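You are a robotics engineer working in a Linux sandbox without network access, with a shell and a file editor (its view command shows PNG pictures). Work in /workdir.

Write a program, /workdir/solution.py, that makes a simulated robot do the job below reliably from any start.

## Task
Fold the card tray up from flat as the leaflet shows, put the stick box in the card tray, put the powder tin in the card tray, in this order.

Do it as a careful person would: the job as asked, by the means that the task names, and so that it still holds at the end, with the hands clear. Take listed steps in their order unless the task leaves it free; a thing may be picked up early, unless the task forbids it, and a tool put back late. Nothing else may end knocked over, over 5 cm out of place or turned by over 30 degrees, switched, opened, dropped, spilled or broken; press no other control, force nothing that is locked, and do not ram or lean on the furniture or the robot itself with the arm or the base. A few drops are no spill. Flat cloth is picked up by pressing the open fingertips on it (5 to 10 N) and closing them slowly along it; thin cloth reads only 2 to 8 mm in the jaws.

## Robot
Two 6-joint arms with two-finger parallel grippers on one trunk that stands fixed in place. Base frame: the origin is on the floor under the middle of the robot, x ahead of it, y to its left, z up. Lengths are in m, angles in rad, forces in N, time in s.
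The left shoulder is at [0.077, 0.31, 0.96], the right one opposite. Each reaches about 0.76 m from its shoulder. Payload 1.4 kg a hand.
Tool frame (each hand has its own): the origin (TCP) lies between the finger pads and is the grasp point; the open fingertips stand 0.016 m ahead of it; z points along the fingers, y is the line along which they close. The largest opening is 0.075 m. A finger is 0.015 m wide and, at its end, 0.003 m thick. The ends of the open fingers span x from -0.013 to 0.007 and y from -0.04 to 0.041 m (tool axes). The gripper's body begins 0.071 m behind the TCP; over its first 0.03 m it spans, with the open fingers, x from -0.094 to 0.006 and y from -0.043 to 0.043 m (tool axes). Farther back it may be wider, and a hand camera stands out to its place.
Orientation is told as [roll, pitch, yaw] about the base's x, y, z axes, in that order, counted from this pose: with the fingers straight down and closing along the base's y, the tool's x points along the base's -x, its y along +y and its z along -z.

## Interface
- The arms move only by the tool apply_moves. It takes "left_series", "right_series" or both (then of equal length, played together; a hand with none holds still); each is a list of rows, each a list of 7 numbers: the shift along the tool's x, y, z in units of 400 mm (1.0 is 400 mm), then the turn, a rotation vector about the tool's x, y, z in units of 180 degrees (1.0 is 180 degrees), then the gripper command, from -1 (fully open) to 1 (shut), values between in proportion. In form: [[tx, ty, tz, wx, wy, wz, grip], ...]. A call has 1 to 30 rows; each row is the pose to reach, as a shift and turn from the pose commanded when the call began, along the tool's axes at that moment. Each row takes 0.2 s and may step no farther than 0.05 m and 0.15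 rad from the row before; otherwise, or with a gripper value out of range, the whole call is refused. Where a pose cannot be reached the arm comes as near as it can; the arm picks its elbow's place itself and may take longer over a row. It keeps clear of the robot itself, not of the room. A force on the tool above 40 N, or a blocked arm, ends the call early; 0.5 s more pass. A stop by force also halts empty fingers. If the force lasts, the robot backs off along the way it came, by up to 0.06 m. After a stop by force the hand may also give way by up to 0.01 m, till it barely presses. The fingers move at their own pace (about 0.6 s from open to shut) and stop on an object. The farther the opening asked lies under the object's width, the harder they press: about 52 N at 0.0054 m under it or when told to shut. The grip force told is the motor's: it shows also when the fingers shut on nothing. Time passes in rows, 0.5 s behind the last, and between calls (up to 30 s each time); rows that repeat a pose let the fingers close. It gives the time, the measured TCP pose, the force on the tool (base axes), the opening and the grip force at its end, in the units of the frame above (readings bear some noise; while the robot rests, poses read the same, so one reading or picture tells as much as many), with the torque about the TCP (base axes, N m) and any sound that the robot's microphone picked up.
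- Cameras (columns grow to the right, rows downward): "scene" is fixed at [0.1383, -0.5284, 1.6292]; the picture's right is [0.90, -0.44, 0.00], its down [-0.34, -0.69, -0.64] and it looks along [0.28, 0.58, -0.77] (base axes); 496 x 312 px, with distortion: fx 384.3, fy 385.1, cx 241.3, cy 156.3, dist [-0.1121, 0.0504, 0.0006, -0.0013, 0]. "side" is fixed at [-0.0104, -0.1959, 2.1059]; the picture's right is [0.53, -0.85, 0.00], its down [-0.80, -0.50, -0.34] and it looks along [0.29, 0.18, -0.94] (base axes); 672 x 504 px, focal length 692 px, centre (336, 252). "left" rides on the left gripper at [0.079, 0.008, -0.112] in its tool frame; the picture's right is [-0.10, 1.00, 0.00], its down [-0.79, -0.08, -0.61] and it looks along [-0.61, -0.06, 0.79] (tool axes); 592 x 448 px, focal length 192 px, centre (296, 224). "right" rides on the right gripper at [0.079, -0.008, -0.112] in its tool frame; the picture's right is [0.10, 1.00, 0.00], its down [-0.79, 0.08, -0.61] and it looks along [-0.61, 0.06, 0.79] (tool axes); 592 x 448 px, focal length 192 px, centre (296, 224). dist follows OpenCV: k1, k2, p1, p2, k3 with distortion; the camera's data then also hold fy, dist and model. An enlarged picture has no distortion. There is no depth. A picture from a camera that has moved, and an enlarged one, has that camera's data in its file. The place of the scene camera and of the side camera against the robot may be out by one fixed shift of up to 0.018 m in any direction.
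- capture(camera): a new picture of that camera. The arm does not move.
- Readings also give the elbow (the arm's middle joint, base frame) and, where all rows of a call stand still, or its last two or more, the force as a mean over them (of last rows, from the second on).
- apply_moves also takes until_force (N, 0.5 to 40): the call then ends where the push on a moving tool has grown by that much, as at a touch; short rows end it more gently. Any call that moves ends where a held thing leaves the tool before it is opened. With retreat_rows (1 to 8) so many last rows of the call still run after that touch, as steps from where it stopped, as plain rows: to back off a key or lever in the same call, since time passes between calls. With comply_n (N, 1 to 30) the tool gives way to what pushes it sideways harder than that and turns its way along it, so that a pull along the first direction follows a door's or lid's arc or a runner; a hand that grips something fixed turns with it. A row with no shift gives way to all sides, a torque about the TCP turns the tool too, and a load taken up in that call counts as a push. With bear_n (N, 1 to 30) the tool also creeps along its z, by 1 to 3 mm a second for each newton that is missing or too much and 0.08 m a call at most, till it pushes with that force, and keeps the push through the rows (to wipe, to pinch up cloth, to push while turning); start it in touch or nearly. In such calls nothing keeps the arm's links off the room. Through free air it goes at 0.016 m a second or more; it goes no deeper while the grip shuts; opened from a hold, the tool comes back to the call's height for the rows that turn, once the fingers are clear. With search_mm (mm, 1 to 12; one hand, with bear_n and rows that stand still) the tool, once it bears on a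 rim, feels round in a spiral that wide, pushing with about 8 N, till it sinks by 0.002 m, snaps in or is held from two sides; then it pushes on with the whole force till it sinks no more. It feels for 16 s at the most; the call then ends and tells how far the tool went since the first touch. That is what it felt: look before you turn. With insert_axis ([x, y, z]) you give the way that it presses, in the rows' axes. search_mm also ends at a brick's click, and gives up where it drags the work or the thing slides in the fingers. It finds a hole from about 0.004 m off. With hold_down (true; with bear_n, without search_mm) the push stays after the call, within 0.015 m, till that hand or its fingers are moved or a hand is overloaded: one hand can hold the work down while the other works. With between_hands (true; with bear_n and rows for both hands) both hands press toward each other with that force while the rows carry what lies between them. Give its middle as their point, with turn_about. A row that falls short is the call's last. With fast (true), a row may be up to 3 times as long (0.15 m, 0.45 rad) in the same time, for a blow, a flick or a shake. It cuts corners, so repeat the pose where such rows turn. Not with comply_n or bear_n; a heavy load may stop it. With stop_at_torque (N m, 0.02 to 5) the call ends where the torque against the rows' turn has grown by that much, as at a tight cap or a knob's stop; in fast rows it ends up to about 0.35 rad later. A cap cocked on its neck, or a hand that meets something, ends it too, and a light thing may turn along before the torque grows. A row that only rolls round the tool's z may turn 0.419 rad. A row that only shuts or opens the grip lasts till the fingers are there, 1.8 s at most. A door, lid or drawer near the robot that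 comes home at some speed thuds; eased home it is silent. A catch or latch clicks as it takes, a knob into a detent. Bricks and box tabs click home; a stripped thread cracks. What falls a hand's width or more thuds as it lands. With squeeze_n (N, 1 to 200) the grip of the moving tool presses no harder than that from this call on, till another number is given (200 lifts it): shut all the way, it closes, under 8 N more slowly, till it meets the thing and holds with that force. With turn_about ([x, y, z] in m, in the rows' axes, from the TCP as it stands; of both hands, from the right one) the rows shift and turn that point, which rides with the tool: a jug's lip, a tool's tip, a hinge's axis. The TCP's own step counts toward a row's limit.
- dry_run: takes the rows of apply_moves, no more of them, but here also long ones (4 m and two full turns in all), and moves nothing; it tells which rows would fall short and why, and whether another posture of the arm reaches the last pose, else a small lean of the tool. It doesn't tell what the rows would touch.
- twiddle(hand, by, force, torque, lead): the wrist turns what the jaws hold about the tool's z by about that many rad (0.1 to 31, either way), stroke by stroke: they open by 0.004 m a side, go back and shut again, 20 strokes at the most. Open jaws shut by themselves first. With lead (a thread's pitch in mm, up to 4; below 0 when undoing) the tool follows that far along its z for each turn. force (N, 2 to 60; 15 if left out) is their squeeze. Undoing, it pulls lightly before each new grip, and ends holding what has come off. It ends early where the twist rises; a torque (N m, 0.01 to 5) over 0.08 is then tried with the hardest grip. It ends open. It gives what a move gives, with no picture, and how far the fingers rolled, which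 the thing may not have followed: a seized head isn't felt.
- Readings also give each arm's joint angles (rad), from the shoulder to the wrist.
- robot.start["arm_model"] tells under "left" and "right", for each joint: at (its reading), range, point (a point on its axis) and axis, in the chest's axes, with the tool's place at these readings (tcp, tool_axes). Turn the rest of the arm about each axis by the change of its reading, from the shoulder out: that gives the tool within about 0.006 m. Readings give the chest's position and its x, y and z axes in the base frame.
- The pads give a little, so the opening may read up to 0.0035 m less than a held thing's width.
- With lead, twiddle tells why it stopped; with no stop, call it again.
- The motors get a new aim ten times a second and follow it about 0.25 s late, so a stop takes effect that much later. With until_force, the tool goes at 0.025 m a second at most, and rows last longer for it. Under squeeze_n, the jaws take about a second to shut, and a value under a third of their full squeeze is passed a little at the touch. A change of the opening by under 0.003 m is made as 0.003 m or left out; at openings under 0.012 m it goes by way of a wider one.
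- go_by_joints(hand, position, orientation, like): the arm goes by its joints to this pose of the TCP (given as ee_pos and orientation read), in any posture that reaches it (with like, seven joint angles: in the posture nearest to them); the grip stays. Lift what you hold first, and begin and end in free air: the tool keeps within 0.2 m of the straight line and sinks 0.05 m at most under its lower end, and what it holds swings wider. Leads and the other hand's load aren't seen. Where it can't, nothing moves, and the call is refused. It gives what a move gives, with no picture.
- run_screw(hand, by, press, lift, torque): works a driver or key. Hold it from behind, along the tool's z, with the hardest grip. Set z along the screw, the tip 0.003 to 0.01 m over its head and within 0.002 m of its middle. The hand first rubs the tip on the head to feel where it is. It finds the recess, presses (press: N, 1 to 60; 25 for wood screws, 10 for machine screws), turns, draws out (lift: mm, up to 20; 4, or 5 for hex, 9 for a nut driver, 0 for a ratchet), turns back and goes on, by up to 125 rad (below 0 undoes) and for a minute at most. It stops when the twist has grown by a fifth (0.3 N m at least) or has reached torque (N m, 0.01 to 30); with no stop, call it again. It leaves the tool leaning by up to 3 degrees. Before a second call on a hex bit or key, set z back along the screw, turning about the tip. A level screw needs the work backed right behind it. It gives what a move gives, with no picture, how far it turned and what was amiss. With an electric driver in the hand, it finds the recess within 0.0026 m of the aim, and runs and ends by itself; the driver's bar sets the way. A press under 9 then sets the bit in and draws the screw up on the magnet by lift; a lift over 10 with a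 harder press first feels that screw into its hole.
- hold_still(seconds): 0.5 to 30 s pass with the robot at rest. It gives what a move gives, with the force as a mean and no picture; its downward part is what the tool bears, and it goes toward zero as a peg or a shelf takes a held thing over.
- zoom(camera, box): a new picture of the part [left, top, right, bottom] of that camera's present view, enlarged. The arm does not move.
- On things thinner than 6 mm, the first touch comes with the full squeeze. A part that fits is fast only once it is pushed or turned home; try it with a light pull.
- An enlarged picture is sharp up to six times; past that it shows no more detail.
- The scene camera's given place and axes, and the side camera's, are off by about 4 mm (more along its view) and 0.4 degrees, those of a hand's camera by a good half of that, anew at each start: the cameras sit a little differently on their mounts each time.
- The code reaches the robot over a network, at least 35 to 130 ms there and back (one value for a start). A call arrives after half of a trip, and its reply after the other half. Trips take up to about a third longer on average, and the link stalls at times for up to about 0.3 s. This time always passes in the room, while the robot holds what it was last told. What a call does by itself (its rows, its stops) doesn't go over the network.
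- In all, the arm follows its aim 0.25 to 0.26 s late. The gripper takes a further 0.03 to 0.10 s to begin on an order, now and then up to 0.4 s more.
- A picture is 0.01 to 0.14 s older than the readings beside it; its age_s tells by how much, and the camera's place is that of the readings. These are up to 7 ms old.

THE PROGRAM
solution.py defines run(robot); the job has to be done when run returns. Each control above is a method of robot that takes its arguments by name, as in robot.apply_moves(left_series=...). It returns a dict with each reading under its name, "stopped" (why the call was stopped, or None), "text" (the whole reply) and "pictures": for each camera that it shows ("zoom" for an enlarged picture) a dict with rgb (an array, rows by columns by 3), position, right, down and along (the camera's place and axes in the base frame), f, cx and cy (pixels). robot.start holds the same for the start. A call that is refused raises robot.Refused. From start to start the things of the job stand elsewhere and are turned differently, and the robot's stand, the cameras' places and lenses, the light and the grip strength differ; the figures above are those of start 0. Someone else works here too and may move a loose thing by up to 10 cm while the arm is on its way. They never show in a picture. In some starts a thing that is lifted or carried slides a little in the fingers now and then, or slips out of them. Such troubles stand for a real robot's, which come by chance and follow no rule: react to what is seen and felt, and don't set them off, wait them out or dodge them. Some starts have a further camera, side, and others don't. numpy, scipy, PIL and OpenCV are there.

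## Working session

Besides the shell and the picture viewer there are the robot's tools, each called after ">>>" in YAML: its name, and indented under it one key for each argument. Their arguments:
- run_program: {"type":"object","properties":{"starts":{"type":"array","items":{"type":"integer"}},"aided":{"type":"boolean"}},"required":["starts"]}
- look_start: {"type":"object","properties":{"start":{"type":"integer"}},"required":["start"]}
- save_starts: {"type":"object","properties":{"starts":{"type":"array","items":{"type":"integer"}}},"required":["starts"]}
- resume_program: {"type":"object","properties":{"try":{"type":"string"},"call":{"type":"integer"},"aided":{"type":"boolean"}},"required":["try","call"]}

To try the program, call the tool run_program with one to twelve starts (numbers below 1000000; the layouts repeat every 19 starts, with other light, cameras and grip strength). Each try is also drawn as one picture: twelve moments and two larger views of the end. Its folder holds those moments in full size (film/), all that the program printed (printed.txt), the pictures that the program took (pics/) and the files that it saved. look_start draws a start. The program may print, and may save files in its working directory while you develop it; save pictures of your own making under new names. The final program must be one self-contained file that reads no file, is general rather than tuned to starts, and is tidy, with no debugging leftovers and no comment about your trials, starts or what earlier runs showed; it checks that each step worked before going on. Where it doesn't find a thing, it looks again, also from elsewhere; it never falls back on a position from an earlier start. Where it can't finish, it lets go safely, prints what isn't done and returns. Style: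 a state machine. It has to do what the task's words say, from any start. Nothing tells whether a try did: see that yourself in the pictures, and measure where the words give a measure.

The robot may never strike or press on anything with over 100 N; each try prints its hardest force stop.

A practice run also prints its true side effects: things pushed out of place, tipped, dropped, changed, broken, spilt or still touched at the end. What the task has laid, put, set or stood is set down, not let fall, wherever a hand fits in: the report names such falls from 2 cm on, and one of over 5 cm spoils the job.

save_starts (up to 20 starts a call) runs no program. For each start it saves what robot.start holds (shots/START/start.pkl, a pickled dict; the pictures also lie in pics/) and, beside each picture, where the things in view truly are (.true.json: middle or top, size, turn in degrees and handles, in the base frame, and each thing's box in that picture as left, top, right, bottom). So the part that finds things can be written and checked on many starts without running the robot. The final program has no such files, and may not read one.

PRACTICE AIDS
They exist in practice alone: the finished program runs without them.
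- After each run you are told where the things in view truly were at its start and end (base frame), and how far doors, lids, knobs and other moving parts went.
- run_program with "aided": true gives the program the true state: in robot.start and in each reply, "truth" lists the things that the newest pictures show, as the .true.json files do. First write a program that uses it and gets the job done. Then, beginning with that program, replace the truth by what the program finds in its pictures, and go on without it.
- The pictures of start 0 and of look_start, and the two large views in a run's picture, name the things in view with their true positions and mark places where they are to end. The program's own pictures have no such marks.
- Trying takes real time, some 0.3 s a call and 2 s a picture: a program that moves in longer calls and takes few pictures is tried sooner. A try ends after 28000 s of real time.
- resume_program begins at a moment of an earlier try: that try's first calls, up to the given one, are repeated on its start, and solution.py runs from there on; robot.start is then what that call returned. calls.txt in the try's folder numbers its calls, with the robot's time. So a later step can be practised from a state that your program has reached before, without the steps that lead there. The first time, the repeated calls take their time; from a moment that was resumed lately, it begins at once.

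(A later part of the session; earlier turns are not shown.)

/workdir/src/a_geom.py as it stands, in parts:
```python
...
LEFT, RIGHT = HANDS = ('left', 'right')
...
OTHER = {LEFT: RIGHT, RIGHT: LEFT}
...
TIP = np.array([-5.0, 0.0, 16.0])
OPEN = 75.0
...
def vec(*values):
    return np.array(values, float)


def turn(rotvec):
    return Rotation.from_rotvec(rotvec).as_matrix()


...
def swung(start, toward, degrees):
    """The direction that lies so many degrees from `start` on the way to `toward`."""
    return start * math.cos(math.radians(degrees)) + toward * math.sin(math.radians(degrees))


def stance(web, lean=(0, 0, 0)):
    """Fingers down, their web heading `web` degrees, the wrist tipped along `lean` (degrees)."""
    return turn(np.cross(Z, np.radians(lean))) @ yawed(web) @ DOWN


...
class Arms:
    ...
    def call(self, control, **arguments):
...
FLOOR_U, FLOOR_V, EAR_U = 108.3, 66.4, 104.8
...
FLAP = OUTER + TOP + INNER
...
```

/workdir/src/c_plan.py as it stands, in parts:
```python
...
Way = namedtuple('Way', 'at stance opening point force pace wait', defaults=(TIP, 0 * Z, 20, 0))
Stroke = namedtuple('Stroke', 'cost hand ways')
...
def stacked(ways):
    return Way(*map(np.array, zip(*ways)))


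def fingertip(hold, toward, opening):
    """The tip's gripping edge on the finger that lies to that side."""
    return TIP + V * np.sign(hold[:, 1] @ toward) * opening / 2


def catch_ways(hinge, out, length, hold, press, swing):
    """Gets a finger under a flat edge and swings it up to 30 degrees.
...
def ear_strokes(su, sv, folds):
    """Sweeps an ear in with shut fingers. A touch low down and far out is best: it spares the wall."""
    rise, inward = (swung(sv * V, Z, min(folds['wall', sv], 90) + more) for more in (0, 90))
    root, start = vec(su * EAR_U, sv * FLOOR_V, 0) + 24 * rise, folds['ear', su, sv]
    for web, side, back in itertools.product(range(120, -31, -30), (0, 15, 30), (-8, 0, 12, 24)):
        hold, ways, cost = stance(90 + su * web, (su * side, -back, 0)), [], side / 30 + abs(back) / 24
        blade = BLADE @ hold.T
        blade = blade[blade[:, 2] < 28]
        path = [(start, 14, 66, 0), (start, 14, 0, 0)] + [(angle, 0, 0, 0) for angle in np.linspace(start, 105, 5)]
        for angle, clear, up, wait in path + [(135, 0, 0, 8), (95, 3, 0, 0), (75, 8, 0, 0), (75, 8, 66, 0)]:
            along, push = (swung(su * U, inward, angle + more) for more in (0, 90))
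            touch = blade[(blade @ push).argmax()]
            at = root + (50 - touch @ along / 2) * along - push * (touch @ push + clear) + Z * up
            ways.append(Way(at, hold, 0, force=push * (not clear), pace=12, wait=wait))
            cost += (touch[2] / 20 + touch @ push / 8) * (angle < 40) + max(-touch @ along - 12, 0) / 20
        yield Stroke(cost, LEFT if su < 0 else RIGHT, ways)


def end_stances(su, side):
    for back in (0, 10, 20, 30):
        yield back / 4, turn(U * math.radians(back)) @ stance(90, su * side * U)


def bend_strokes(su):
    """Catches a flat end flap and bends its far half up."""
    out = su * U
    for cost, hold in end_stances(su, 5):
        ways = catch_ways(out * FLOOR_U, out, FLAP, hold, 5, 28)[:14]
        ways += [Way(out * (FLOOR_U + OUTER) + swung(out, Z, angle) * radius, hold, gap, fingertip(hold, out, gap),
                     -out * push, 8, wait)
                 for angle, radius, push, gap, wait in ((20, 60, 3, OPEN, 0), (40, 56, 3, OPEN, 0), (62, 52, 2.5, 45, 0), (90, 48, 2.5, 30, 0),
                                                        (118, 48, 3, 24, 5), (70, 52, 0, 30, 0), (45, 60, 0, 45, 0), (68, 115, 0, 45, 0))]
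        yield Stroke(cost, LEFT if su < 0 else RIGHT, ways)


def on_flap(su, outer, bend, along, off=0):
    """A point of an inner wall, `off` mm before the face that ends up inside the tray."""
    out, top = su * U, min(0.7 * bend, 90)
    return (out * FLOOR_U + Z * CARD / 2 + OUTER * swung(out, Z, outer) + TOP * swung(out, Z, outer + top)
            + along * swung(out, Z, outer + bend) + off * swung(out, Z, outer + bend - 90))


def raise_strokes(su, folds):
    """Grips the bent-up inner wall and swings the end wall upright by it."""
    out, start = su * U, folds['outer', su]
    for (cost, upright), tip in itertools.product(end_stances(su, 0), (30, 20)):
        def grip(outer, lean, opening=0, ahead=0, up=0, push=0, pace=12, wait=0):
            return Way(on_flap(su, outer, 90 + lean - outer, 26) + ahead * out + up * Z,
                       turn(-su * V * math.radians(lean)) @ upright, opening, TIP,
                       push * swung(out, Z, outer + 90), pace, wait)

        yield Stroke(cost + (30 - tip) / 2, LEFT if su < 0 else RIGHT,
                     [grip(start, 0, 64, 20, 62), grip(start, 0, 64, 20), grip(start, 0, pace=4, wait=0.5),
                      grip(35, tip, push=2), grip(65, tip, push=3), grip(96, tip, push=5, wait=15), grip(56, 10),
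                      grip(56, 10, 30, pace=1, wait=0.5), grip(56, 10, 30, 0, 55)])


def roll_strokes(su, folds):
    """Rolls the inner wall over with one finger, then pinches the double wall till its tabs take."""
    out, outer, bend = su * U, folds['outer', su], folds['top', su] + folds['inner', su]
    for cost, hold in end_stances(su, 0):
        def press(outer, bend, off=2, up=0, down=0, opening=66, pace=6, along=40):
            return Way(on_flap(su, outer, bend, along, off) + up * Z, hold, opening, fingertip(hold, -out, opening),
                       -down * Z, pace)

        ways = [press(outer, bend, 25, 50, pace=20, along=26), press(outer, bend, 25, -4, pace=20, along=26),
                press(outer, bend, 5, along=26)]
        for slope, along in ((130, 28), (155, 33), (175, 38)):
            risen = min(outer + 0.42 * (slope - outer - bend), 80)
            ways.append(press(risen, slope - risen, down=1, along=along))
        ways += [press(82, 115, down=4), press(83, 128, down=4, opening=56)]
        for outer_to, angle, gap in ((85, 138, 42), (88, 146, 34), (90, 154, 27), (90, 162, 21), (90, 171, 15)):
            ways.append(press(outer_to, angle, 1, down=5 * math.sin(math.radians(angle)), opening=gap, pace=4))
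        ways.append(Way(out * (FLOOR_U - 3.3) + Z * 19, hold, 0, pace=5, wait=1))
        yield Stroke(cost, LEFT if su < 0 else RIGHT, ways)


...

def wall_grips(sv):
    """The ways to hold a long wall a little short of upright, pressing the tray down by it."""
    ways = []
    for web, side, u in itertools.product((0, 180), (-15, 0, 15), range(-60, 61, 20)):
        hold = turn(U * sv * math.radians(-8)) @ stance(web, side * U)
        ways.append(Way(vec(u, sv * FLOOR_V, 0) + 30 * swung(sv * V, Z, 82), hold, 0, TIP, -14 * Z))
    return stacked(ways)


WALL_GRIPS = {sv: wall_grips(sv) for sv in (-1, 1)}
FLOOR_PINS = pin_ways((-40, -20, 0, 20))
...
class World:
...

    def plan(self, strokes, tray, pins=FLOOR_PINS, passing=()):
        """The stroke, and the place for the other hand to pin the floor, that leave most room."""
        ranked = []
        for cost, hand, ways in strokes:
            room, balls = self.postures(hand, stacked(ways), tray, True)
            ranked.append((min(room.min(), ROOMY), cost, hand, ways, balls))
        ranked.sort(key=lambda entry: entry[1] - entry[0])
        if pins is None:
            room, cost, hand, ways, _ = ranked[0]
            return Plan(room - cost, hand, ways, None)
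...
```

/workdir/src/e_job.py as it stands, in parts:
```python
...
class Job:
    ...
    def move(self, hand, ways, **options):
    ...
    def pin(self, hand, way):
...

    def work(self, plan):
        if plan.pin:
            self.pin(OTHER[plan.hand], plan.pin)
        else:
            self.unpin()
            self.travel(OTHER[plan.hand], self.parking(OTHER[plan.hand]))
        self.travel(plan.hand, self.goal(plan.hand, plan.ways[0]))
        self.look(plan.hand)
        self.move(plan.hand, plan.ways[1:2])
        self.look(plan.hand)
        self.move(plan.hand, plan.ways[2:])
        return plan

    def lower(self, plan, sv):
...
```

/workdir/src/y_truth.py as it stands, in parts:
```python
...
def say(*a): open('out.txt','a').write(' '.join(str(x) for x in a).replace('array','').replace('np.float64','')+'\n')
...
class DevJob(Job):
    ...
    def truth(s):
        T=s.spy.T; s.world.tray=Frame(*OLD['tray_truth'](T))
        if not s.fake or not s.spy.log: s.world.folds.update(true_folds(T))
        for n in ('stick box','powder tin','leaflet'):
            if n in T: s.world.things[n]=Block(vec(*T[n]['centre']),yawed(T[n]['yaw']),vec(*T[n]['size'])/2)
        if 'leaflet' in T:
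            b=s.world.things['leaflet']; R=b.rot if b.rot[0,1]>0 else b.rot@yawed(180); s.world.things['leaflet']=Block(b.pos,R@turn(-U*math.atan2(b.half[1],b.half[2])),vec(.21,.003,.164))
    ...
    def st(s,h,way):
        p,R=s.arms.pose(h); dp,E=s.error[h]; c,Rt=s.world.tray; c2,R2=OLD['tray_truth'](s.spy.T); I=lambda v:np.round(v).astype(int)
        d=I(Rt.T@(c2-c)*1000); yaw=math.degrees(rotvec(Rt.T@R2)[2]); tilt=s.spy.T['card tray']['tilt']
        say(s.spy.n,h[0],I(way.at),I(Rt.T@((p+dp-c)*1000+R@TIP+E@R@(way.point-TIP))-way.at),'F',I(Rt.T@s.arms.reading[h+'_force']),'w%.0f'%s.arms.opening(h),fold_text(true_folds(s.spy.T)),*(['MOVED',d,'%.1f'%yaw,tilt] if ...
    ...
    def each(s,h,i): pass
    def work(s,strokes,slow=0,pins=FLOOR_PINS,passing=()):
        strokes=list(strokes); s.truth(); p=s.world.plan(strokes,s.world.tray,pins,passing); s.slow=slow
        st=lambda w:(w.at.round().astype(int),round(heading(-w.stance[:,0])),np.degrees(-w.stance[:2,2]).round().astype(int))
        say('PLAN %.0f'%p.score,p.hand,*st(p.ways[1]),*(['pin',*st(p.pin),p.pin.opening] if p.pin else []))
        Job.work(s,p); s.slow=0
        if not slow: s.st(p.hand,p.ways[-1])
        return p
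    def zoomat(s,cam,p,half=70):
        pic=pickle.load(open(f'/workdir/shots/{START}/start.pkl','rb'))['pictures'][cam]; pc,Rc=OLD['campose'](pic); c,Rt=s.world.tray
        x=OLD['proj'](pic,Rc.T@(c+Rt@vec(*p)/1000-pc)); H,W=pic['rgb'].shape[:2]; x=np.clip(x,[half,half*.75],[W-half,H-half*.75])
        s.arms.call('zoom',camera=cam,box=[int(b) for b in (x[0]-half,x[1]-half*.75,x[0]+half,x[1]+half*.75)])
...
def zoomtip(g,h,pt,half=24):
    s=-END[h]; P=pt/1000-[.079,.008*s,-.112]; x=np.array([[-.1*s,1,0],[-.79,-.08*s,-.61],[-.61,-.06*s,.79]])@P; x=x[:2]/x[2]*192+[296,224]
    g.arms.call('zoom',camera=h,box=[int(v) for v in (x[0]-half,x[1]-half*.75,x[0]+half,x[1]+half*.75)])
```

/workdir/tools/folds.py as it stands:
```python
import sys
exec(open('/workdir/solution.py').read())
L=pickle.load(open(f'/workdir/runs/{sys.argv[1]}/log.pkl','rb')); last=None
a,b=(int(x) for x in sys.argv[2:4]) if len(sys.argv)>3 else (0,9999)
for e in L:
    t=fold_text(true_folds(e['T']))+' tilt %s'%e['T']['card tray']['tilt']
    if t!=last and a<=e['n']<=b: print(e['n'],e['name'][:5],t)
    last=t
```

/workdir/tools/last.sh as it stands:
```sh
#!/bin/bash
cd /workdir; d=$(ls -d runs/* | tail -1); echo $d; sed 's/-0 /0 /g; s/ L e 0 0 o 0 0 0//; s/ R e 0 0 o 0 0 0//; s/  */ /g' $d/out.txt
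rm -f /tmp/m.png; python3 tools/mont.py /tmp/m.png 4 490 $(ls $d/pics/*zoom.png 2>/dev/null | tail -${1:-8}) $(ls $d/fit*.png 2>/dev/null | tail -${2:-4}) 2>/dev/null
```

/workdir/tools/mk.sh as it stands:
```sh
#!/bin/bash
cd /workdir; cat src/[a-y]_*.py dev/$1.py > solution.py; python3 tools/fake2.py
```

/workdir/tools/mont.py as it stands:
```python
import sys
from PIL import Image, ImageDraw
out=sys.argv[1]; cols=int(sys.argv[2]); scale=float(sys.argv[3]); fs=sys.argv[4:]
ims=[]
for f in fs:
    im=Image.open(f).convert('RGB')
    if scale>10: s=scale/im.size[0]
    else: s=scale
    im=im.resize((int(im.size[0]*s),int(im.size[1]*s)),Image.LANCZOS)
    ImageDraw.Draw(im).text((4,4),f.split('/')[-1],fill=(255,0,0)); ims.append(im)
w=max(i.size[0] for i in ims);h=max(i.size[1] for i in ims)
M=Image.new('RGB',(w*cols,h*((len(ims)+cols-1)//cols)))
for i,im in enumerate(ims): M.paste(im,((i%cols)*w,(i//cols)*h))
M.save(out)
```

View /tmp/m.png

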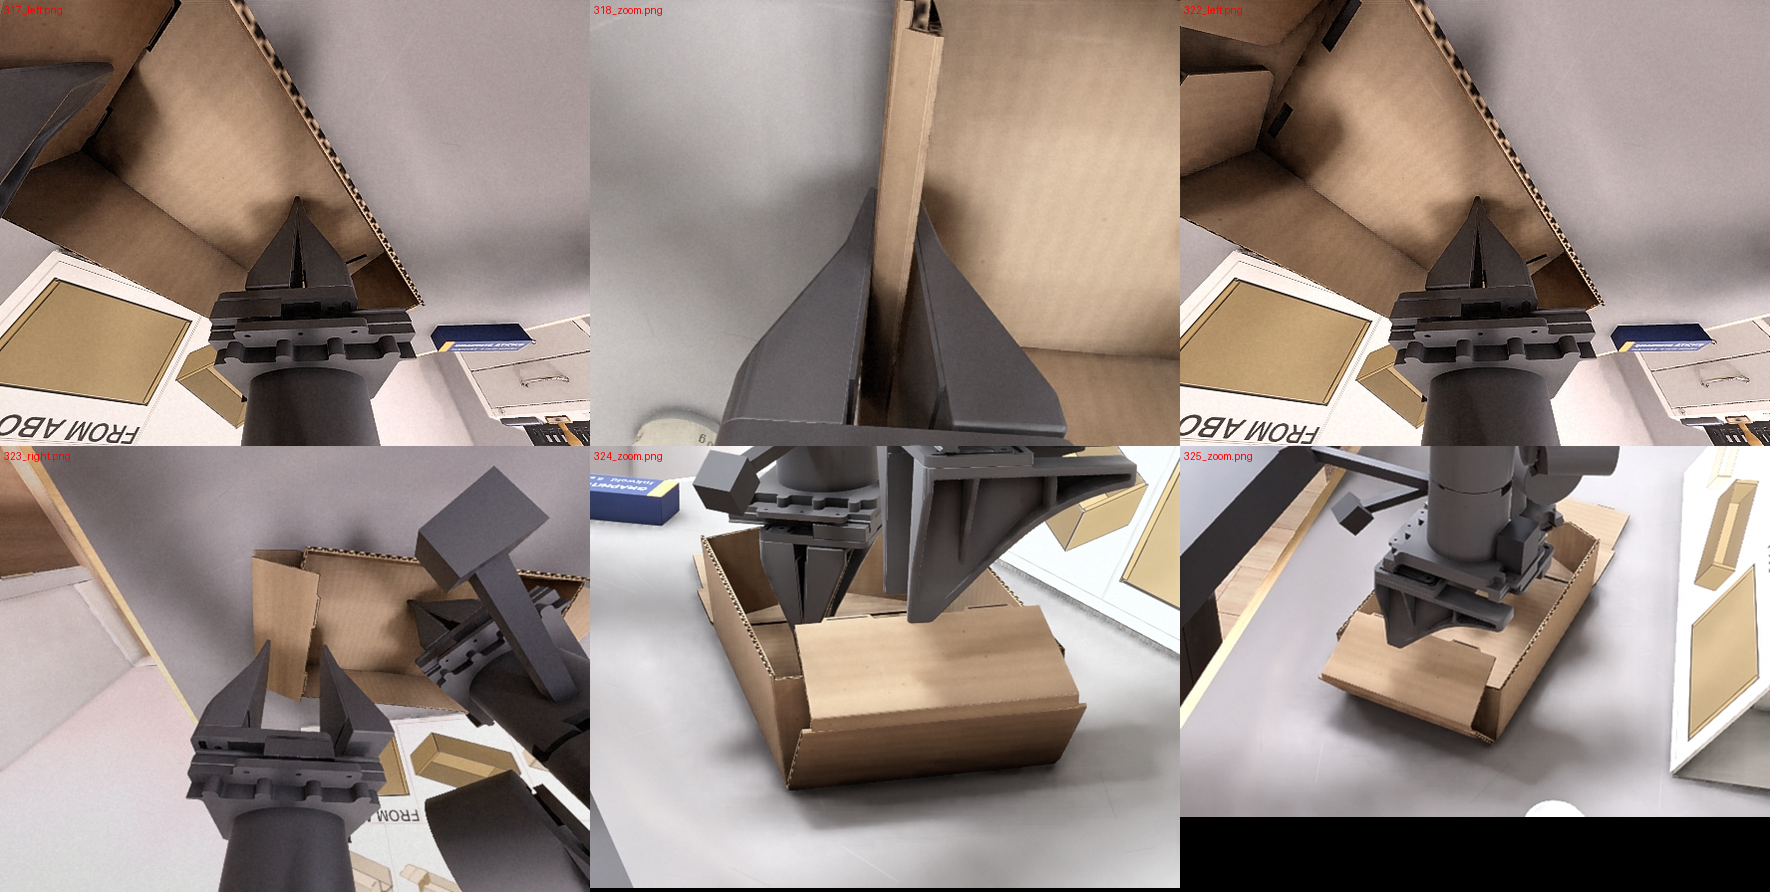

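```bash
cd /workdir; cat > dev/e9.py <<'E'
STATE=('053_start16',260); START=16
def exp(g):
    f=g.world.folds; h='right'; hold=stance(90)
    w=Way(vec(105,0,19),hold,0,pace=5)
    g.move(h,[w],squeeze_n=14); g.st(h,w); say(g.arms.reading['right_grip_force'])
    for F in (5,9,13,17,21,25):
        g.move(h,[w._replace(force=-F*Z,wait=0.5)]); g.st(h,w)
    g.arms.call('capture',camera='left'); zoomtip(g,'right',TIP,110)
    g.move(h,[w]); g.st(h,w)
    try: g.move(h,[w._replace(opening=40,wait=1)])
    except Trouble as t: say(t)
    g.st(h,w)
    g.move(h,[w._replace(opening=40,at=vec(105,0,90),pace=15)]); g.st(h,w)
    g.arms.call('capture',camera='left'); g.arms.call('capture',camera='right')
    g.zoomat('side',(0,0,20),110); g.zoomat('scene',(0,0,20),80)
E
tools/mk.sh e9
```

```text
calls 283 rows 28 0.0 s
```

>>> resume_program:
  try: "053_start16"
  call: 260
  aided: true

```text
start 16: the program ran to its end; ended at 685 s after 23 calls; force stops 0; side effects: card tray is still touched; picture: runs/054_start16/film.png
truly, at the start (base frame, m): card tray middle [0.376, 0.059, 0.743], turned -70.0 degrees; stick box middle [0.294, 0.352, 0.753], turned 146.0 degrees; card tray inside top [0.379, 0.06, 0.745], turned -70.0 degrees; powder tin middle [0.504, -0.207, 0.764], turned -92.0 degrees; card tray left outer wall middle [0.329, 0.189, 0.743], turned to 0.0 degrees (shut 90.0, open 0.0); card tray left wall top middle [0.319, 0.219, 0.743], turned to 0.0 degrees (shut 90.0, open 0.0); card tray left inner wall middle [0.308, 0.249, 0.743], turned to 0.0 degrees (shut 90.0, open 0.0); card tray left back ear middle [0.419, 0.217, 0.743], turned to 0.0 degrees (shut 90.0, open 0.0); card tray left front ear middle [0.242, 0.154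, 0.743], turned to 0.0 degrees (shut 90.0, open 0.0); card tray back wall middle [0.466, 0.091, 0.743], turned to 0.0 degrees (shut 90.0, open 0.0); card tray front wall middle [0.285, 0.027, 0.743], turned to 0.0 degrees (shut 90.0, open 0.0); leaflet middle [0.62, 0.127, 0.874], turned -80.0 degrees; card tray right outer wall middle [0.422, -0.071, 0.743], turned to 0.0 degrees (shut 90.0, open 0.0); card tray right back ear middle [0.51, -0.036, 0.743], turned to 0.0 degrees (shut 90.0, open 0.0); card tray right front ear middle [0.332, -0.1, 0.743], turned to 0.0 degrees (shut 90.0, open 0.0); card tray right wall top middle [0.433, -0.101, 0.743], turned to 0.0 degrees (shut 90.0, open 0.0)
truly, at the end (base frame, m): card tray middle [0.371, 0.0, 0.743], turned -95.0 degrees; stick box middle [0.294, 0.352, 0.753], turned 146.0 degrees; card tray inside top [0.375, 0.0, 0.745], turned -95.0 degrees; powder tin middle [0.504, -0.207, 0.764], turned -92.0 degrees; card tray right inner wall middle [0.36, -0.117, 0.806], turned to 72.0 degrees (shut 90.0, open 0.0); card tray front wall middle [0.301, 0.007, 0.772], turned to 83.2 degrees (shut 90.0, open 0.0); card tray right wall top middle [0.357, -0.144, 0.792], turned to 34.7 degrees (shut 90.0, open 0.0); card tray right front ear middle [0.32, -0.105, 0.774], turned to 82.0 degrees (shut 90.0, open 0.0); card tray right outer wall middle [0.359, -0.126, 0.766], turned to 51.7 degrees (shut 90.0, open 0.0); card tray right back ear middle [0.399, -0.111, 0.773], turned to 84.2 degrees (shut 90.0, open 0.0); card tray left front ear middle [0.34, 0.115, 0.774], turned to 77.0 degrees (shut 90.0, open 0.0); card tray back wall middle [0.439, -0.006, 0.772], turned to 86.1 degrees (shut 90.0, open 0.0); card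 tray left back ear middle [0.423, 0.114, 0.773], turned to 64.2 degrees (shut 90.0, open 0.0); card tray left outer wall middle [0.383, 0.137, 0.744], turned to 0.8 degrees (shut 90.0, open 0.0); card tray left wall top middle [0.386, 0.169, 0.744], turned to 0.0 degrees (shut 90.0, open 0.0); card tray left inner wall middle [0.389, 0.201, 0.745], turned to -0.0 degrees (shut 90.0, open 0.0)
truly, parts that move: card tray left outer wall turns from 90 (shut) to 0 (open) degrees: 0 at the start, 0 to 0.8 on the way, 0.8 at the end; card tray left wall top turns from 90 (shut) to 0 (open) degrees: 0 at the start, 0 to 0 on the way, 0 at the end; card tray left inner wall turns from 90 (shut) to 0 (open) degrees: 0 at the start, 0 to 0 on the way, -0 at the end; card tray left back ear turns from 90 (shut) to 0 (open) degrees: 0 at the start, 0 to 64.2 on the way, 64.2 at the end; card tray left front ear turns from 90 (shut) to 0 (open) degrees: 0 at the start, 0 to 77 on the way, 77 at the end; card tray back wall turns from 90 (shut) to 0 (open) degrees: 0 at the start, 0 to 86.1 on the way, 86.1 at the end; card tray front wall turns from 90 (shut) to 0 (open) degrees: 0 at the start, 0 to 83.2 on the way, 83.2 at the end; card tray right outer wall turns from 90 (shut) to 0 (open) degrees: 0 at the start, 0 to 90.5 on the way, 51.7 at the end
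```

```bash
cd /workdir && tools/last.sh 8 0; d=$(ls -d runs/* | tail -1); python3 tools/mont.py /tmp/m.png 3 500 $(ls $d/pics/*.png | tail -6)
```

```text
runs/054_start16
261 r [105 0 19] [1 0 2] F [ 1 -2 1] w9 W 83 86 L e 77 64 o 1 0 0 R e 90 90 o 90 58 121
17.3
263 r [105 0 19] [1 0 2] F [ 0 -1 6] w9 W 83 86 L e 77 64 o 1 0 0 R e 90 90 o 90 59 120
265 r [105 0 19] [1 0 1] F [-1 -1 8] w9 W 83 86 L e 77 64 o 1 0 0 R e 90 90 o 90 59 120
267 r [105 0 19] [1 0 1] F [ 1 -3 14] w9 W 83 86 L e 77 64 o 1 0 0 R e 90 90 o 90 60 120
269 r [105 0 19] [1 0 0] F [-1 1 17] w9 W 83 86 L e 77 64 o 1 0 0 R e 90 90 o 90 60 119
271 r [105 0 19] [ 1 -1 -8] F [ 0 0 16] w9 W 83 86 L e 77 64 o 1 0 0 R e 90 90 o 90 61 119
273 r [105 0 19] [ 1 -1 -15] F [-1 1 17] w9 W 83 86 L e 77 64 o 1 0 0 R e 90 90 o 90 61 118
276 r [105 0 19] [ 1 -2 -13] F [ 1 -3 -3] w9 W 83 86 L e 77 64 o 1 0 0 R e 90 90 o 90 61 118
278 r [105 0 19] [ 1 -2 -11] F [-1 0 -3] w40 W 83 86 L e 77 64 o 1 0 0 R e 90 90 o 89 51 112
279 r [105 0 19] [ 1 -1 68] F [ 2 -2 -3] w40 W 83 86 L e 77 64 o 1 0 0 R e 82 90 o 52 35 72
```

View /tmp/m.png

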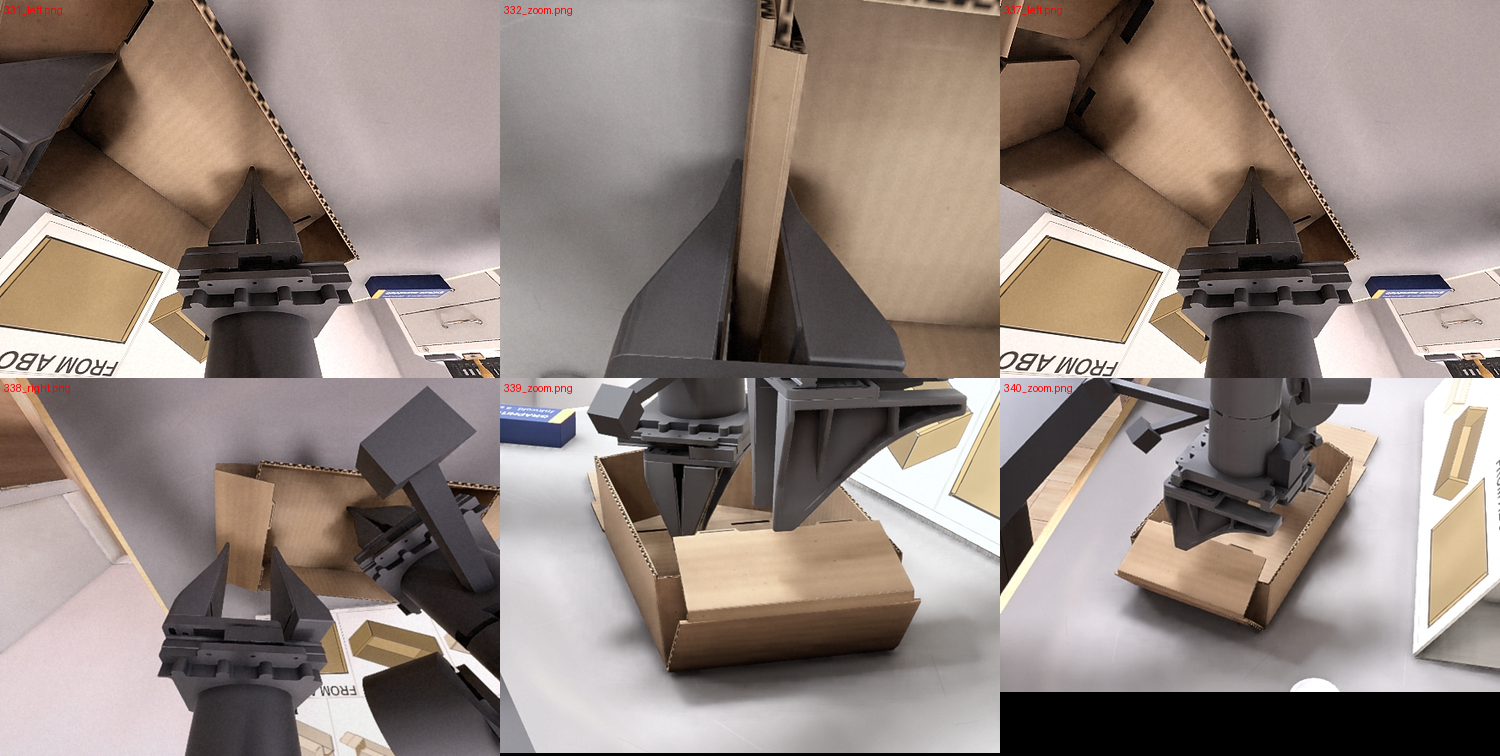

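```bash
cd /workdir; for r in 039 040 048; do echo == $r; grep " r \[" runs/${r}_start16/out.txt | sed 's/W .* R e [-0-9]* [-0-9]*//; s/  */ /g; s/MOVED.*//' | tail -24; done; for r in 041 042 043; do echo == $r;  python3 tools/folds.py ${r}_start16 | sed 's/L e.*R/R/; s/tilt 0//' | tr '\n' ';'; done
```

```text
== 039
== 040
164 r [112 -37 36] [ 2 -9 -2] F [ 5 -6 2] w0 o 0 1 0
166 r [ 85 -41 34] [ 0 -4 -1] F [3 0 1] w0 o 0 1 0
167 r [119 -38 36] [ 0 0 -1] F [ 1 -3 -1] w0 o 0 1 0
168 r [145 -55 90] [ 0 -1 0] F [-3 3 -1] w0 o 0 1 0
184 r [228 0 21] [-1 -1 -1] F [ 4 1 -3] w75 o 5 3 3
185 r [223 0 42] [-1 -1 0] F [ 3 2 -2] w75 o 10 8 8
186 r [214 0 61] [-2 -1 -2] F [ 4 1 -2] w75 o 14 15 14
187 r [204 0 55] [-2 0 2] F [1 0 3] w45 o 8 29 21
188 r [180 0 72] [ 0 -1 -1] F [ 7 -6 1] w45 o 13 43 22
189 r [156 0 82] [ 5 -1 -1] F [ 6 -4 0] w45 o 21 53 22
190 r [129 0 77] [ 5 -1 -1] F [ 6 -4 1] w45 o 22 81 21
192 r [103 0 52] [-19 4 2] F [ 3 -3 1] w45 o 6 51 7
193 r [139 0 85] [-1 -2 -2] F [-3 5 0] w45 o 6 51 7
194 r [191 0 143] [ 1 -3 -2] F [-2 2 -1] w45 o 6 51 7
== 048
202 r [240 0 5] [ 1 -1 -1] F [ 0 -1 5] w75 o 0 1 1
203 r [230 0 5] [-1 -1 -1] F [ 7 -3 1] w75 o 0 1 1
204 r [223 0 21] [5 0 0] F [ 5 0 -3] w75 o 5 4 4
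205 r [209 0 36] [12 0 3] F [ 6 5 -1] w75 o 6 12 12
206 r [191 0 46] [ 8 -1 3] F [ 5 -1 0] w45 o 2 21 40
207 r [166 0 48] [ 1 -2 1] F [ 5 -3 1] w30 o 3 23 73
209 r [144 0 42] [-5 0 0] F [ 4 -2 1] w25 o 5 20 116
210 r [184 0 49] [ 0 1 -1] F [-4 4 -1] w30 o 0 10 72
211 r [209 0 42] [ 0 0 -1] F [-1 2 -1] w45 o 0 9 67
212 r [209 0 107] [ 0 -1 -1] F [-1 -1 -2] w45 o 0 9 67
== 041
== 042
195 apply W 68 61 R e 79 73 o 6 51 7 ;202 apply W 68 61 R e 78 73 o 4 73 13 ;204 apply W 76 60 R e 114 78 o 10 107 18 ;206 apply W 71 60 R e 79 73 o 0 78 12 ;207 apply W 71 60 R e 79 73 o 5 62 8 ;218 apply W 71 60 R e 79 73 o 3 74 11 ;220 apply W 71 60 R e 79 73 o 27 73 10 ;221 apply W 71 60 R e 79 73 o 61 47 4 ;223 apply W 71 60 R e 79 73 o 31 60 7 ;238 apply W 71 60 R e 79 73 o 42 73 9 ;239 apply W 71 61 R e 79 86 o 53 86 12 ;241 apply W 70 62 R e 94 100 o 62 86 12 ;243 apply W 73 66 R e 116 124 o 74 85 12 ;245 apply W 79 74 R e 134 144 o 83 84 12 ;247 apply W 84 81 R e 143 156 o 87 84 12 ;248 apply W 86 85 R e 147 163 o 90 82 14 ;250 apply W 88 86 R e 114 165 o 91 85 10 ;251 apply W 88 86 R e 110 164 o 91 87 7 ;253 apply W 86 84 R e 109 161 o 90 89 5 ;254 apply W 83 71 R e 109 144 o 92 83 3 ;255 hold_ W 83 71 R e 109 143 o 92 83 3 ;257 zoom W 83 71 R e 109 143 o 92 82 3 ;== 043
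70 apply W 55 61 ;71 apply W 54 61 ;78 apply W 54 101 ;85 apply W 54 98 ;86 apply W 54 87 ;88 apply W 54 62 ;Traceback (most recent call last):
  File "/workdir/tools/folds.py", line 3, in <module>
    L=pickle.load(open(f'/workdir/runs/{sys.argv[1]}/log.pkl','rb')); last=None
EOFError: Ran out of input
```

```bash
cd /workdir && cp src/c_plan.py dev/c_plan_ctx4.py && python3 - <<'E'
s=open('src/c_plan.py').read()
a=s.index("def bend_strokes"); b=s.index("def on_flap")
s=s[:a]+s[b:]
a=s.index("def raise_strokes"); b=s.index("def roll_strokes")
s=s[:a]+'''def raise_strokes(su):
    """Catches a flat end flap, stands it up against the long walls and breaks its upper crease."""
    out = su * U
    for cost, hold in end_stances(su, 5):
        def push(at, force, wait=0, opening=OPEN):
            return Way(at, hold, opening, fingertip(hold, out, opening), -out * force, 8, wait)

        ways = catch_ways(out * FLOOR_U, out, FLAP, hold, 5, 28)[:15]
        ways += [push(out * FLOOR_U + FLAP * swung(out, Z, angle) - bite * Z, force)
                 for angle, bite, force in ((20, 0, 3.5), (30, 0, 2.8), (45, 2, 2), (60, 10, 2), (75, 24, 2))]
        ways += [push(on_flap(su, 88, 10, 25, 2), 2), push(on_flap(su, 90, 35, 25, 2), 4),
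                 push(on_flap(su, 90, 60, 30, 2), 3, 12), push(on_flap(su, 70, 45, 30, 2), 0),
                 push(on_flap(su, 50, 30, 30, 12), 0), push(on_flap(su, 50, 30, 30, 12) + 50 * Z, 0)]
        yield Stroke(cost, LEFT if su < 0 else RIGHT, ways)


'''+s[b:]
a=s.index("        for outer_to, angle, gap in"); b=s.index("        yield Stroke(cost, LEFT if su < 0 else RIGHT, ways)",a)
s=s[:a]+'''        ways += [press(85, 138, 1, down=3, opening=44, pace=4), press(88, 146, 1, down=3, opening=38, pace=4)]
        ways.append(Way(out * (FLOOR_U - 3.3) + Z * 19, hold, 0, pace=8, wait=3))
'''+s[b:]
open('src/c_plan.py','w').write(s)
E
cat > dev/e9.py <<'E'
STATE=('047_start16',185); START=16
def exp(g):
    f=g.world.folds; h='right'
    g.work(raise_strokes(1),9)
    if g.fake: f['outer',1]=55; f['top',1]=30
    g.truth()
    g.each=lambda h,i: i in (5,6,7,9,10) and g.arms.call('capture',camera='left')
    w=g.work(roll_strokes(1,f),2).ways[-1]._replace(wait=0)
    try: g.move(h,[w._replace(opening=40,wait=1)])
    except Trouble as t: say(t)
    g.st(h,w)
    g.move(h,[w._replace(opening=40,at=vec(105,0,90),pace=15)]); g.st(h,w)
    g.arms.call('capture',camera='left'); g.arms.call('capture',camera='right')
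    g.zoomat('side',(0,0,20),110)
E
tools/mk.sh e9
```

```text
PLAN 13 right [240   0  12] 90 [5 0] pin [-80  20   2] 151 [  0 -14] 0
PLAN 1 right [170   0  75] 90 [0 0] pin [-20   0   2] 150 [0 0] 0
calls 247 rows 400 2.1 s
```

>>> resume_program:
  try: "047_start16"
  call: 185
  aided: true

```text
start 16: the program ran to its end; ended at 623 s after 61 calls; force stops 0; side effects: card tray is still touched; picture: runs/055_start16/film.png
truly, at the start (base frame, m): card tray middle [0.376, 0.059, 0.743], turned -70.0 degrees; stick box middle [0.294, 0.352, 0.753], turned 146.0 degrees; card tray inside top [0.379, 0.06, 0.745], turned -70.0 degrees; powder tin middle [0.504, -0.207, 0.764], turned -92.0 degrees; card tray left outer wall middle [0.329, 0.189, 0.743], turned to 0.0 degrees (shut 90.0, open 0.0); card tray left wall top middle [0.319, 0.219, 0.743], turned to 0.0 degrees (shut 90.0, open 0.0); card tray left inner wall middle [0.308, 0.249, 0.743], turned to 0.0 degrees (shut 90.0, open 0.0); card tray left back ear middle [0.419, 0.217, 0.743], turned to 0.0 degrees (shut 90.0, open 0.0); card tray left front ear middle [0.242, 0.154, 0.743], turned to 0.0 degrees (shut 90.0, open 0.0); card tray back wall middle [0.466, 0.091, 0.743], turned to 0.0 degrees (shut 90.0, open 0.0); card tray front wall middle [0.285, 0.027, 0.743], turned to 0.0 degrees (shut 90.0, open 0.0); leaflet middle [0.62, 0.127, 0.874], turned -80.0 degrees; card tray right outer wall middle [0.422, -0.071, 0.743], turned to 0.0 degrees (shut 90.0, open 0.0); card tray right back ear middle [0.51, -0.036, 0.743], turned to 0.0 degrees (shut 90.0, open 0.0); card tray right front ear middle [0.332, -0.1, 0.743], turned to 0.0 degrees (shut 90.0, open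 0.0); card tray right wall top middle [0.433, -0.101, 0.743], turned to 0.0 degrees (shut 90.0, open 0.0)
truly, at the end (base frame, m): card tray middle [0.362, 0.003, 0.743], turned -95.0 degrees; stick box middle [0.294, 0.352, 0.753], turned 146.0 degrees; card tray inside top [0.366, 0.002, 0.745], turned -95.0 degrees; powder tin middle [0.504, -0.207, 0.764], turned -92.0 degrees; card tray left front ear middle [0.33, 0.116, 0.774], turned to 78.8 degrees (shut 90.0, open 0.0); card tray left outer wall middle [0.373, 0.14, 0.744], turned to 0.7 degrees (shut 90.0, open 0.0); card tray left back ear middle [0.417, 0.116, 0.776], turned to 64.1 degrees (shut 90.0, open 0.0); card tray right front ear middle [0.312, -0.104, 0.774], turned to 79.2 degrees (shut 90.0, open 0.0); card tray right back ear middle [0.395, -0.111, 0.776], turned to 79.2 degrees (shut 90.0, open 0.0); card tray left wall top middle [0.376, 0.172, 0.744], turned to 0.0 degrees (shut 90.0, open 0.0); card tray right outer wall middle [0.35, -0.134, 0.743], turned to 0.0 degrees (shut 90.0, open 0.0); card tray front wall middle [0.292, 0.009, 0.772], turned to 83.1 degrees (shut 90.0, open 0.0); card tray right wall top middle [0.348, -0.167, 0.743], turned to -0.2 degrees (shut 90.0, open 0.0); card tray left inner wall middle [0.379, 0.204, 0.745], turned to 0.0 degrees (shut 90.0, open 0.0); card tray back wall middle [0.434, -0.003, 0.772], turned to 79.2 degrees (shut 90.0, open 0.0); card tray right inner wall middle [0.345, -0.198, 0.743], turned to 0.2 degrees (shut 90.0, open 0.0)
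truly, parts that move: card tray left outer wall turns from 90 (shut) to 0 (open) degrees: 0 at the start, 0 to 0.9 on the way, 0.7 at the end; card tray left wall top turns from 90 (shut) to 0 (open) degrees: 0 at the start, 0 to 0 on the way, 0 at the end; card tray left inner wall turns from 90 (shut) to 0 (open) degrees: 0 at the start, 0 to 0 on the way, 0 at the end; card tray left back ear turns from 90 (shut) to 0 (open) degrees: 0 at the start, 0 to 64.1 on the way, 64.1 at the end; card tray left front ear turns from 90 (shut) to 0 (open) degrees: 0 at the start, 0 to 78.8 on the way, 78.8 at the end; card tray back wall turns from 90 (shut) to 0 (open) degrees: 0 at the start, 0 to 79.2 on the way, 79.2 at the end; card tray front wall turns from 90 (shut) to 0 (open) degrees: 0 at the start, 0 to 83.1 on the way, 83.1 at the end; card tray right outer wall turns from 90 (shut) to 0 (open) degrees: 0 at the start, 0 to 13.5 on the way, 0 at the end
```

```bash
cd /workdir && tools/last.sh 8 0 | sed 's/L e.* R e/R e/'; d=$(ls -d runs/* | tail -1); python3 tools/mont.py /tmp/m.png 4 440 $(ls $d/pics/*.png | tail -8)
```

```text
runs/055_start16
PLAN 13 right [240 0 12] 90 [5 0] pin [-80 20 2] 151 [ 0 -14] 0
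193 look l 73 0.33 [ 2 -1 0] [ 0.2 -1.4 0.4] True
196 look r 113 0.60 [-1 0 5] [ 0.6 0.1 -1.9] True
202 r [229 0 17] [ 1 0 -2] F [0 2 2] w75 W 82 79 R e 79 79 o 1 -1 0
203 r [240 0 16] [ 1 0 -2] F [-1 2 -2] w75 W 82 79 R e 79 79 o 1 -1 0
204 r [240 0 5] [ 1 -1 -1] F [-1 0 3] w75 W 82 79 R e 79 79 o 1 -1 0
205 r [230 0 5] [-5 2 -1] F [ 7 -4 1] w75 W 82 79 R e 79 79 o 1 0 0
206 r [228 0 21] [-4 2 0] F [ 6 1 -3] w75 W 82 79 R e 79 79 o 5 3 3
207 r [223 0 42] [-17 6 0] F [ 0 1 -2] w75 W 82 79 R e 79 79
208 r [214 0 61] [-15 5 0] F [ 2 -1 -3] w75 W 82 79 R e 79 79
209 r [195 0 84] [-12 2 -1] F [ 0 0 -3] w75 W 82 79 R e 79 79
210 r [169 0 96] [-13 1 -2] F [ 5 -5 -1] w75 W 82 79 R e 79 79
211 r [140 0 94] [-13 2 -1] F [ 2 -1 1] w75 W 82 79 R e 79 79
212 r [108 0 91] [-14 1 -1] F [ 6 -5 0] w75 W 82 79 R e 79 79
213 r [93 0 87] [-24 4 1] F [ 8 -7 0] w75 W 82 79 R e 79 79
215 r [79 0 81] [-21 3 0] F [ 4 -3 0] w75 W 82 79 R e 79 79
216 r [116 0 91] [-3 3 -2] F [-3 4 -1] w75 W 82 79 R e 79 79
217 r [165 0 80] [-1 -1 -1] F [-3 5 0] w75 W 82 79 R e 79 79
218 r [165 0 130] [ 1 -2 0] F [-1 0 -3] w75 W 82 79 R e 79 79
PLAN 17 right [199 0 -27] 90 [0 0] pin [-80 0 2] 90 [0 0] 0
223 look l 138 0.47 [ 5 -7 2] [0.6 1.3 0.1] True
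229 r [124 0 78] [ 4 -2 -4] F [ 0 1 -3] w66 W 82 79 R e 79 79
230 r [100 0 75] [ 3 -1 -4] F [ 2 -1 1] w66 W 82 79 R e 79 79
231 r [82 0 66] [ 3 -1 -4] F [ 3 -2 1] w66 W 82 79 R e 79 79
232 r [71 0 51] [ 4 -2 -10] F [-1 1 1] w66 W 82 79 R e 79 79
233 r [73 0 41] [ 2 0 -9] F [1 1 2] w56 W 82 79 R e 79 79
235 r [77 0 33] [ 4 0 -9] F [-1 3 0] w44 W 82 79 R e 79 79
237 r [79 0 28] [ 1 1 -6] F [1 1 2] w38 W 82 79 R e 79 79
240 r [105 0 19] [-2 4 2] F [-2 3 4] w2 W 83 79 R e 92 92
242 r [105 0 19] [ 1 1 -1] F [0 0 2] w40 W 83 79 R e 79 79
243 r [105 0 19] [ 3 0 69] F [-1 2 -3] w40 W 83 79 R e 79 79
```

View /tmp/m.png

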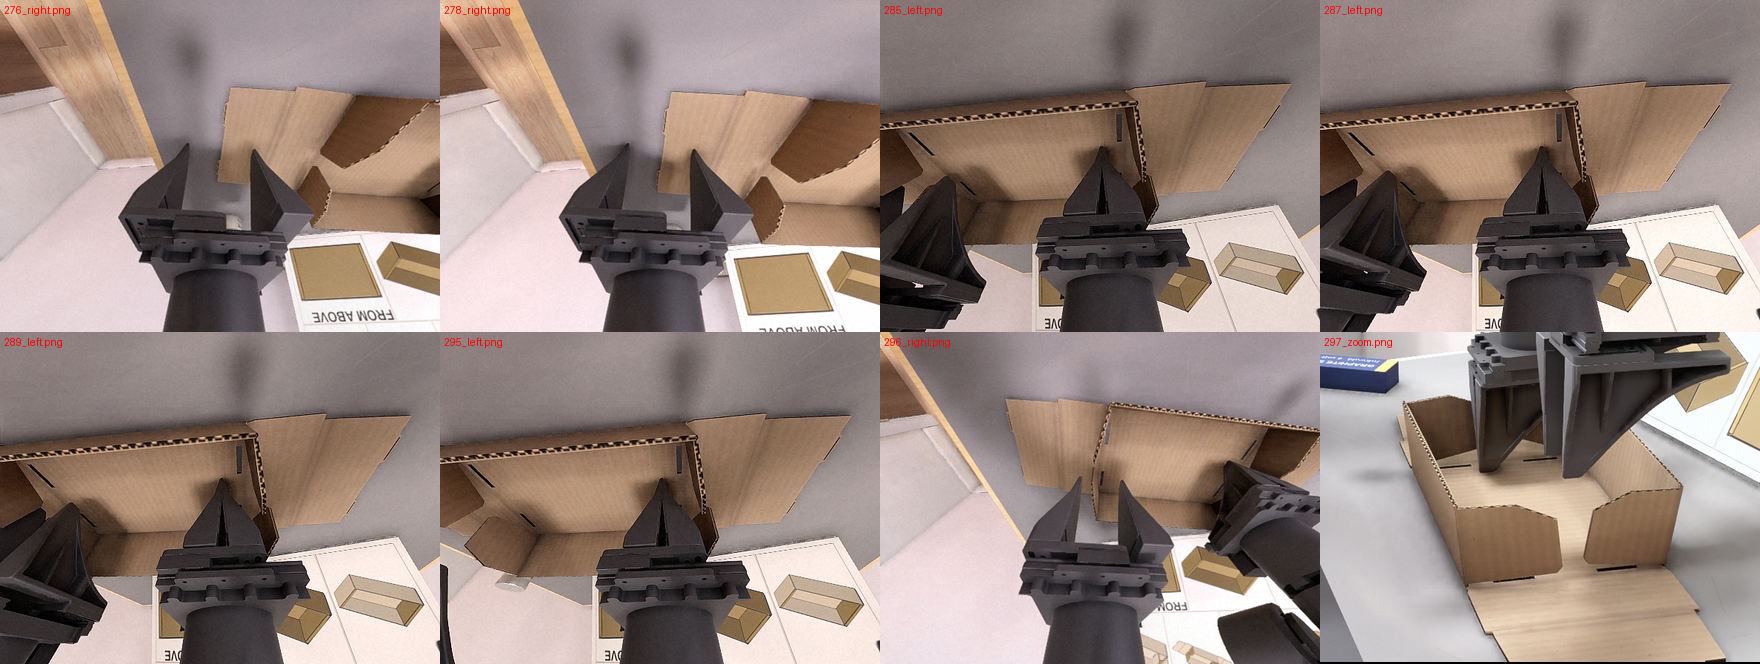

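```bash
cd /workdir && python3 - <<'E'
s=open('src/c_plan.py').read()
a=s.index("def raise_strokes"); b=s.index("def roll_strokes")
s=s[:a]+'''def raise_strokes(su):
    """Scoops an end flap up, stands it against the long walls and breaks its upper crease."""
    out = su * U
    for lean, (cost, upright) in itertools.product((25, 15), end_stances(su, 0)):
        def push(at, force=0, wait=0, lean=lean):
            hold = turn(su * V * math.radians(lean)) @ upright
            return Way(at, hold, OPEN, fingertip(hold, out, OPEN), -out * force, 8 if force else 15, wait)

        def under(angle, bite, clear=0):
            return out * (FLOOR_U + clear) + FLAP * swung(out, Z, angle) - bite * swung(Z, out, lean)

        ways = [push(under(14, 26, 22) + 80 * Z), push(under(14, 26, 22) + 6 * Z), push(under(14, 26), 1.5)]
        ways += [push(under(angle, bite), 1.5) for angle, bite in ((28, 24), (45, 22), (60, 24), (75, 28))]
        ways += [push(on_flap(su, 88, 12, 25, 2), 2, lean=10), push(on_flap(su, 90, 35, 25, 2), 4, lean=5),
                 push(on_flap(su, 90, 60, 30, 2), 3, 12, 5), push(on_flap(su, 70, 45, 30, 2), lean=5),
                 push(on_flap(su, 50, 30, 30, 12), lean=5), push(on_flap(su, 50, 30, 30, 12) + 50 * Z, lean=5)]
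        yield Stroke(cost + (25 - lean) / 2, LEFT if su < 0 else RIGHT, ways)


'''+s[b:]
a=s.index("def wall_grips"); b=s.index("WALL_GRIPS =")
s=s[:a]+'''def wall_grips(sv, angle=86):
    """The ways to hold a long wall a little short of upright, pressing the tray down by it."""
    ways = []
    for web, side, u in itertools.product((-1, 1), (-25, -12, 0, 12), range(-80, 41, 20)):
        hold = turn(U * sv * math.radians(angle - 90)) @ stance(90 - 90 * web, web * side * U)
        ways.append(Way(vec(web * u, sv * FLOOR_V, 0) + 30 * swung(sv * V, Z, angle), hold, 0, TIP, -14 * Z))
    return ways


'''+s[b:]
s=s.replace("WALL_GRIPS = {sv: wall_grips(sv) for sv in (-1, 1)}","WALL_GRIPS = {sv: stacked(wall_grips(sv)) for sv in (-1, 1)}\nTRAY_GRIPS = stacked(wall_grips(-1, 90) + wall_grips(1, 90))")
open('src/c_plan.py','w').write(s)
s=open('src/e_job.py').read()
s=s.replace('''        self.move(plan.hand, plan.ways[2:])
        return plan
''','''        if tilt:
            grip, tip = plan.pin._replace(force=0 * Z, pace=6), turn(-tilt * V * math.radians(4))
            pivot = -tilt * FLOOR_U * U
            self.move(OTHER[plan.hand], [grip, grip._replace(at=pivot + tip @ (grip.at - pivot) + 12 * Z, stance=tip @ grip.stance)])
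            self.move(plan.hand, plan.ways[2:3])
            self.each(plan.hand, -1)
            self.move(OTHER[plan.hand], [grip, plan.pin])
        self.move(plan.hand, plan.ways[2:])
        return plan
''').replace("def work(self, plan):","def work(self, plan, tilt=0):")
open('src/e_job.py','w').write(s)
s=open('src/y_truth.py').read()
s=s.replace("passing=()):\n","passing=(),tilt=0):\n").replace("Job.work(s,p)","Job.work(s,p,tilt)")
open('src/y_truth.py','w').write(s)
E
cat > dev/e9.py <<'E'
STATE=('047_start16',185); START=16
def exp(g):
    f=g.world.folds; h='right'
    g.each=lambda h,i: i in (-1,0,7) and g.zoomat('side',(120,0,20),110)
    g.work(raise_strokes(1),1,TRAY_GRIPS,tilt=1)
    if g.fake: f['outer',1]=55; f['top',1]=30
    g.truth()
    if f['outer',1]<30: return
    g.each=lambda h,i: i in (3,5) and g.zoomat('side',(90,0,20),70)
    w=g.work(roll_strokes(1,f),2,TRAY_GRIPS).ways[-1]._replace(wait=0)
    try: g.move(h,[w._replace(opening=40,wait=1)])
    except Trouble as t: say(t)
    g.st(h,w)
    g.move(h,[w._replace(opening=40,at=vec(105,0,90),pace=15)]); g.st(h,w)
    g.arms.call('capture',camera='left'); g.arms.call('capture',camera='right')
    g.zoomat('side',(0,0,20),110)
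E
tools/mk.sh e9
```

```text
PLAN -2 right [238   0  12] 90 [24  0] pin [-80  66  30] 0 [-24   0] 0
PLAN -4 right [170   0  75] 90 [0 0] pin [-80 -66  30] 0 [0 0] 0
calls 249 rows 315 0.3 s
```

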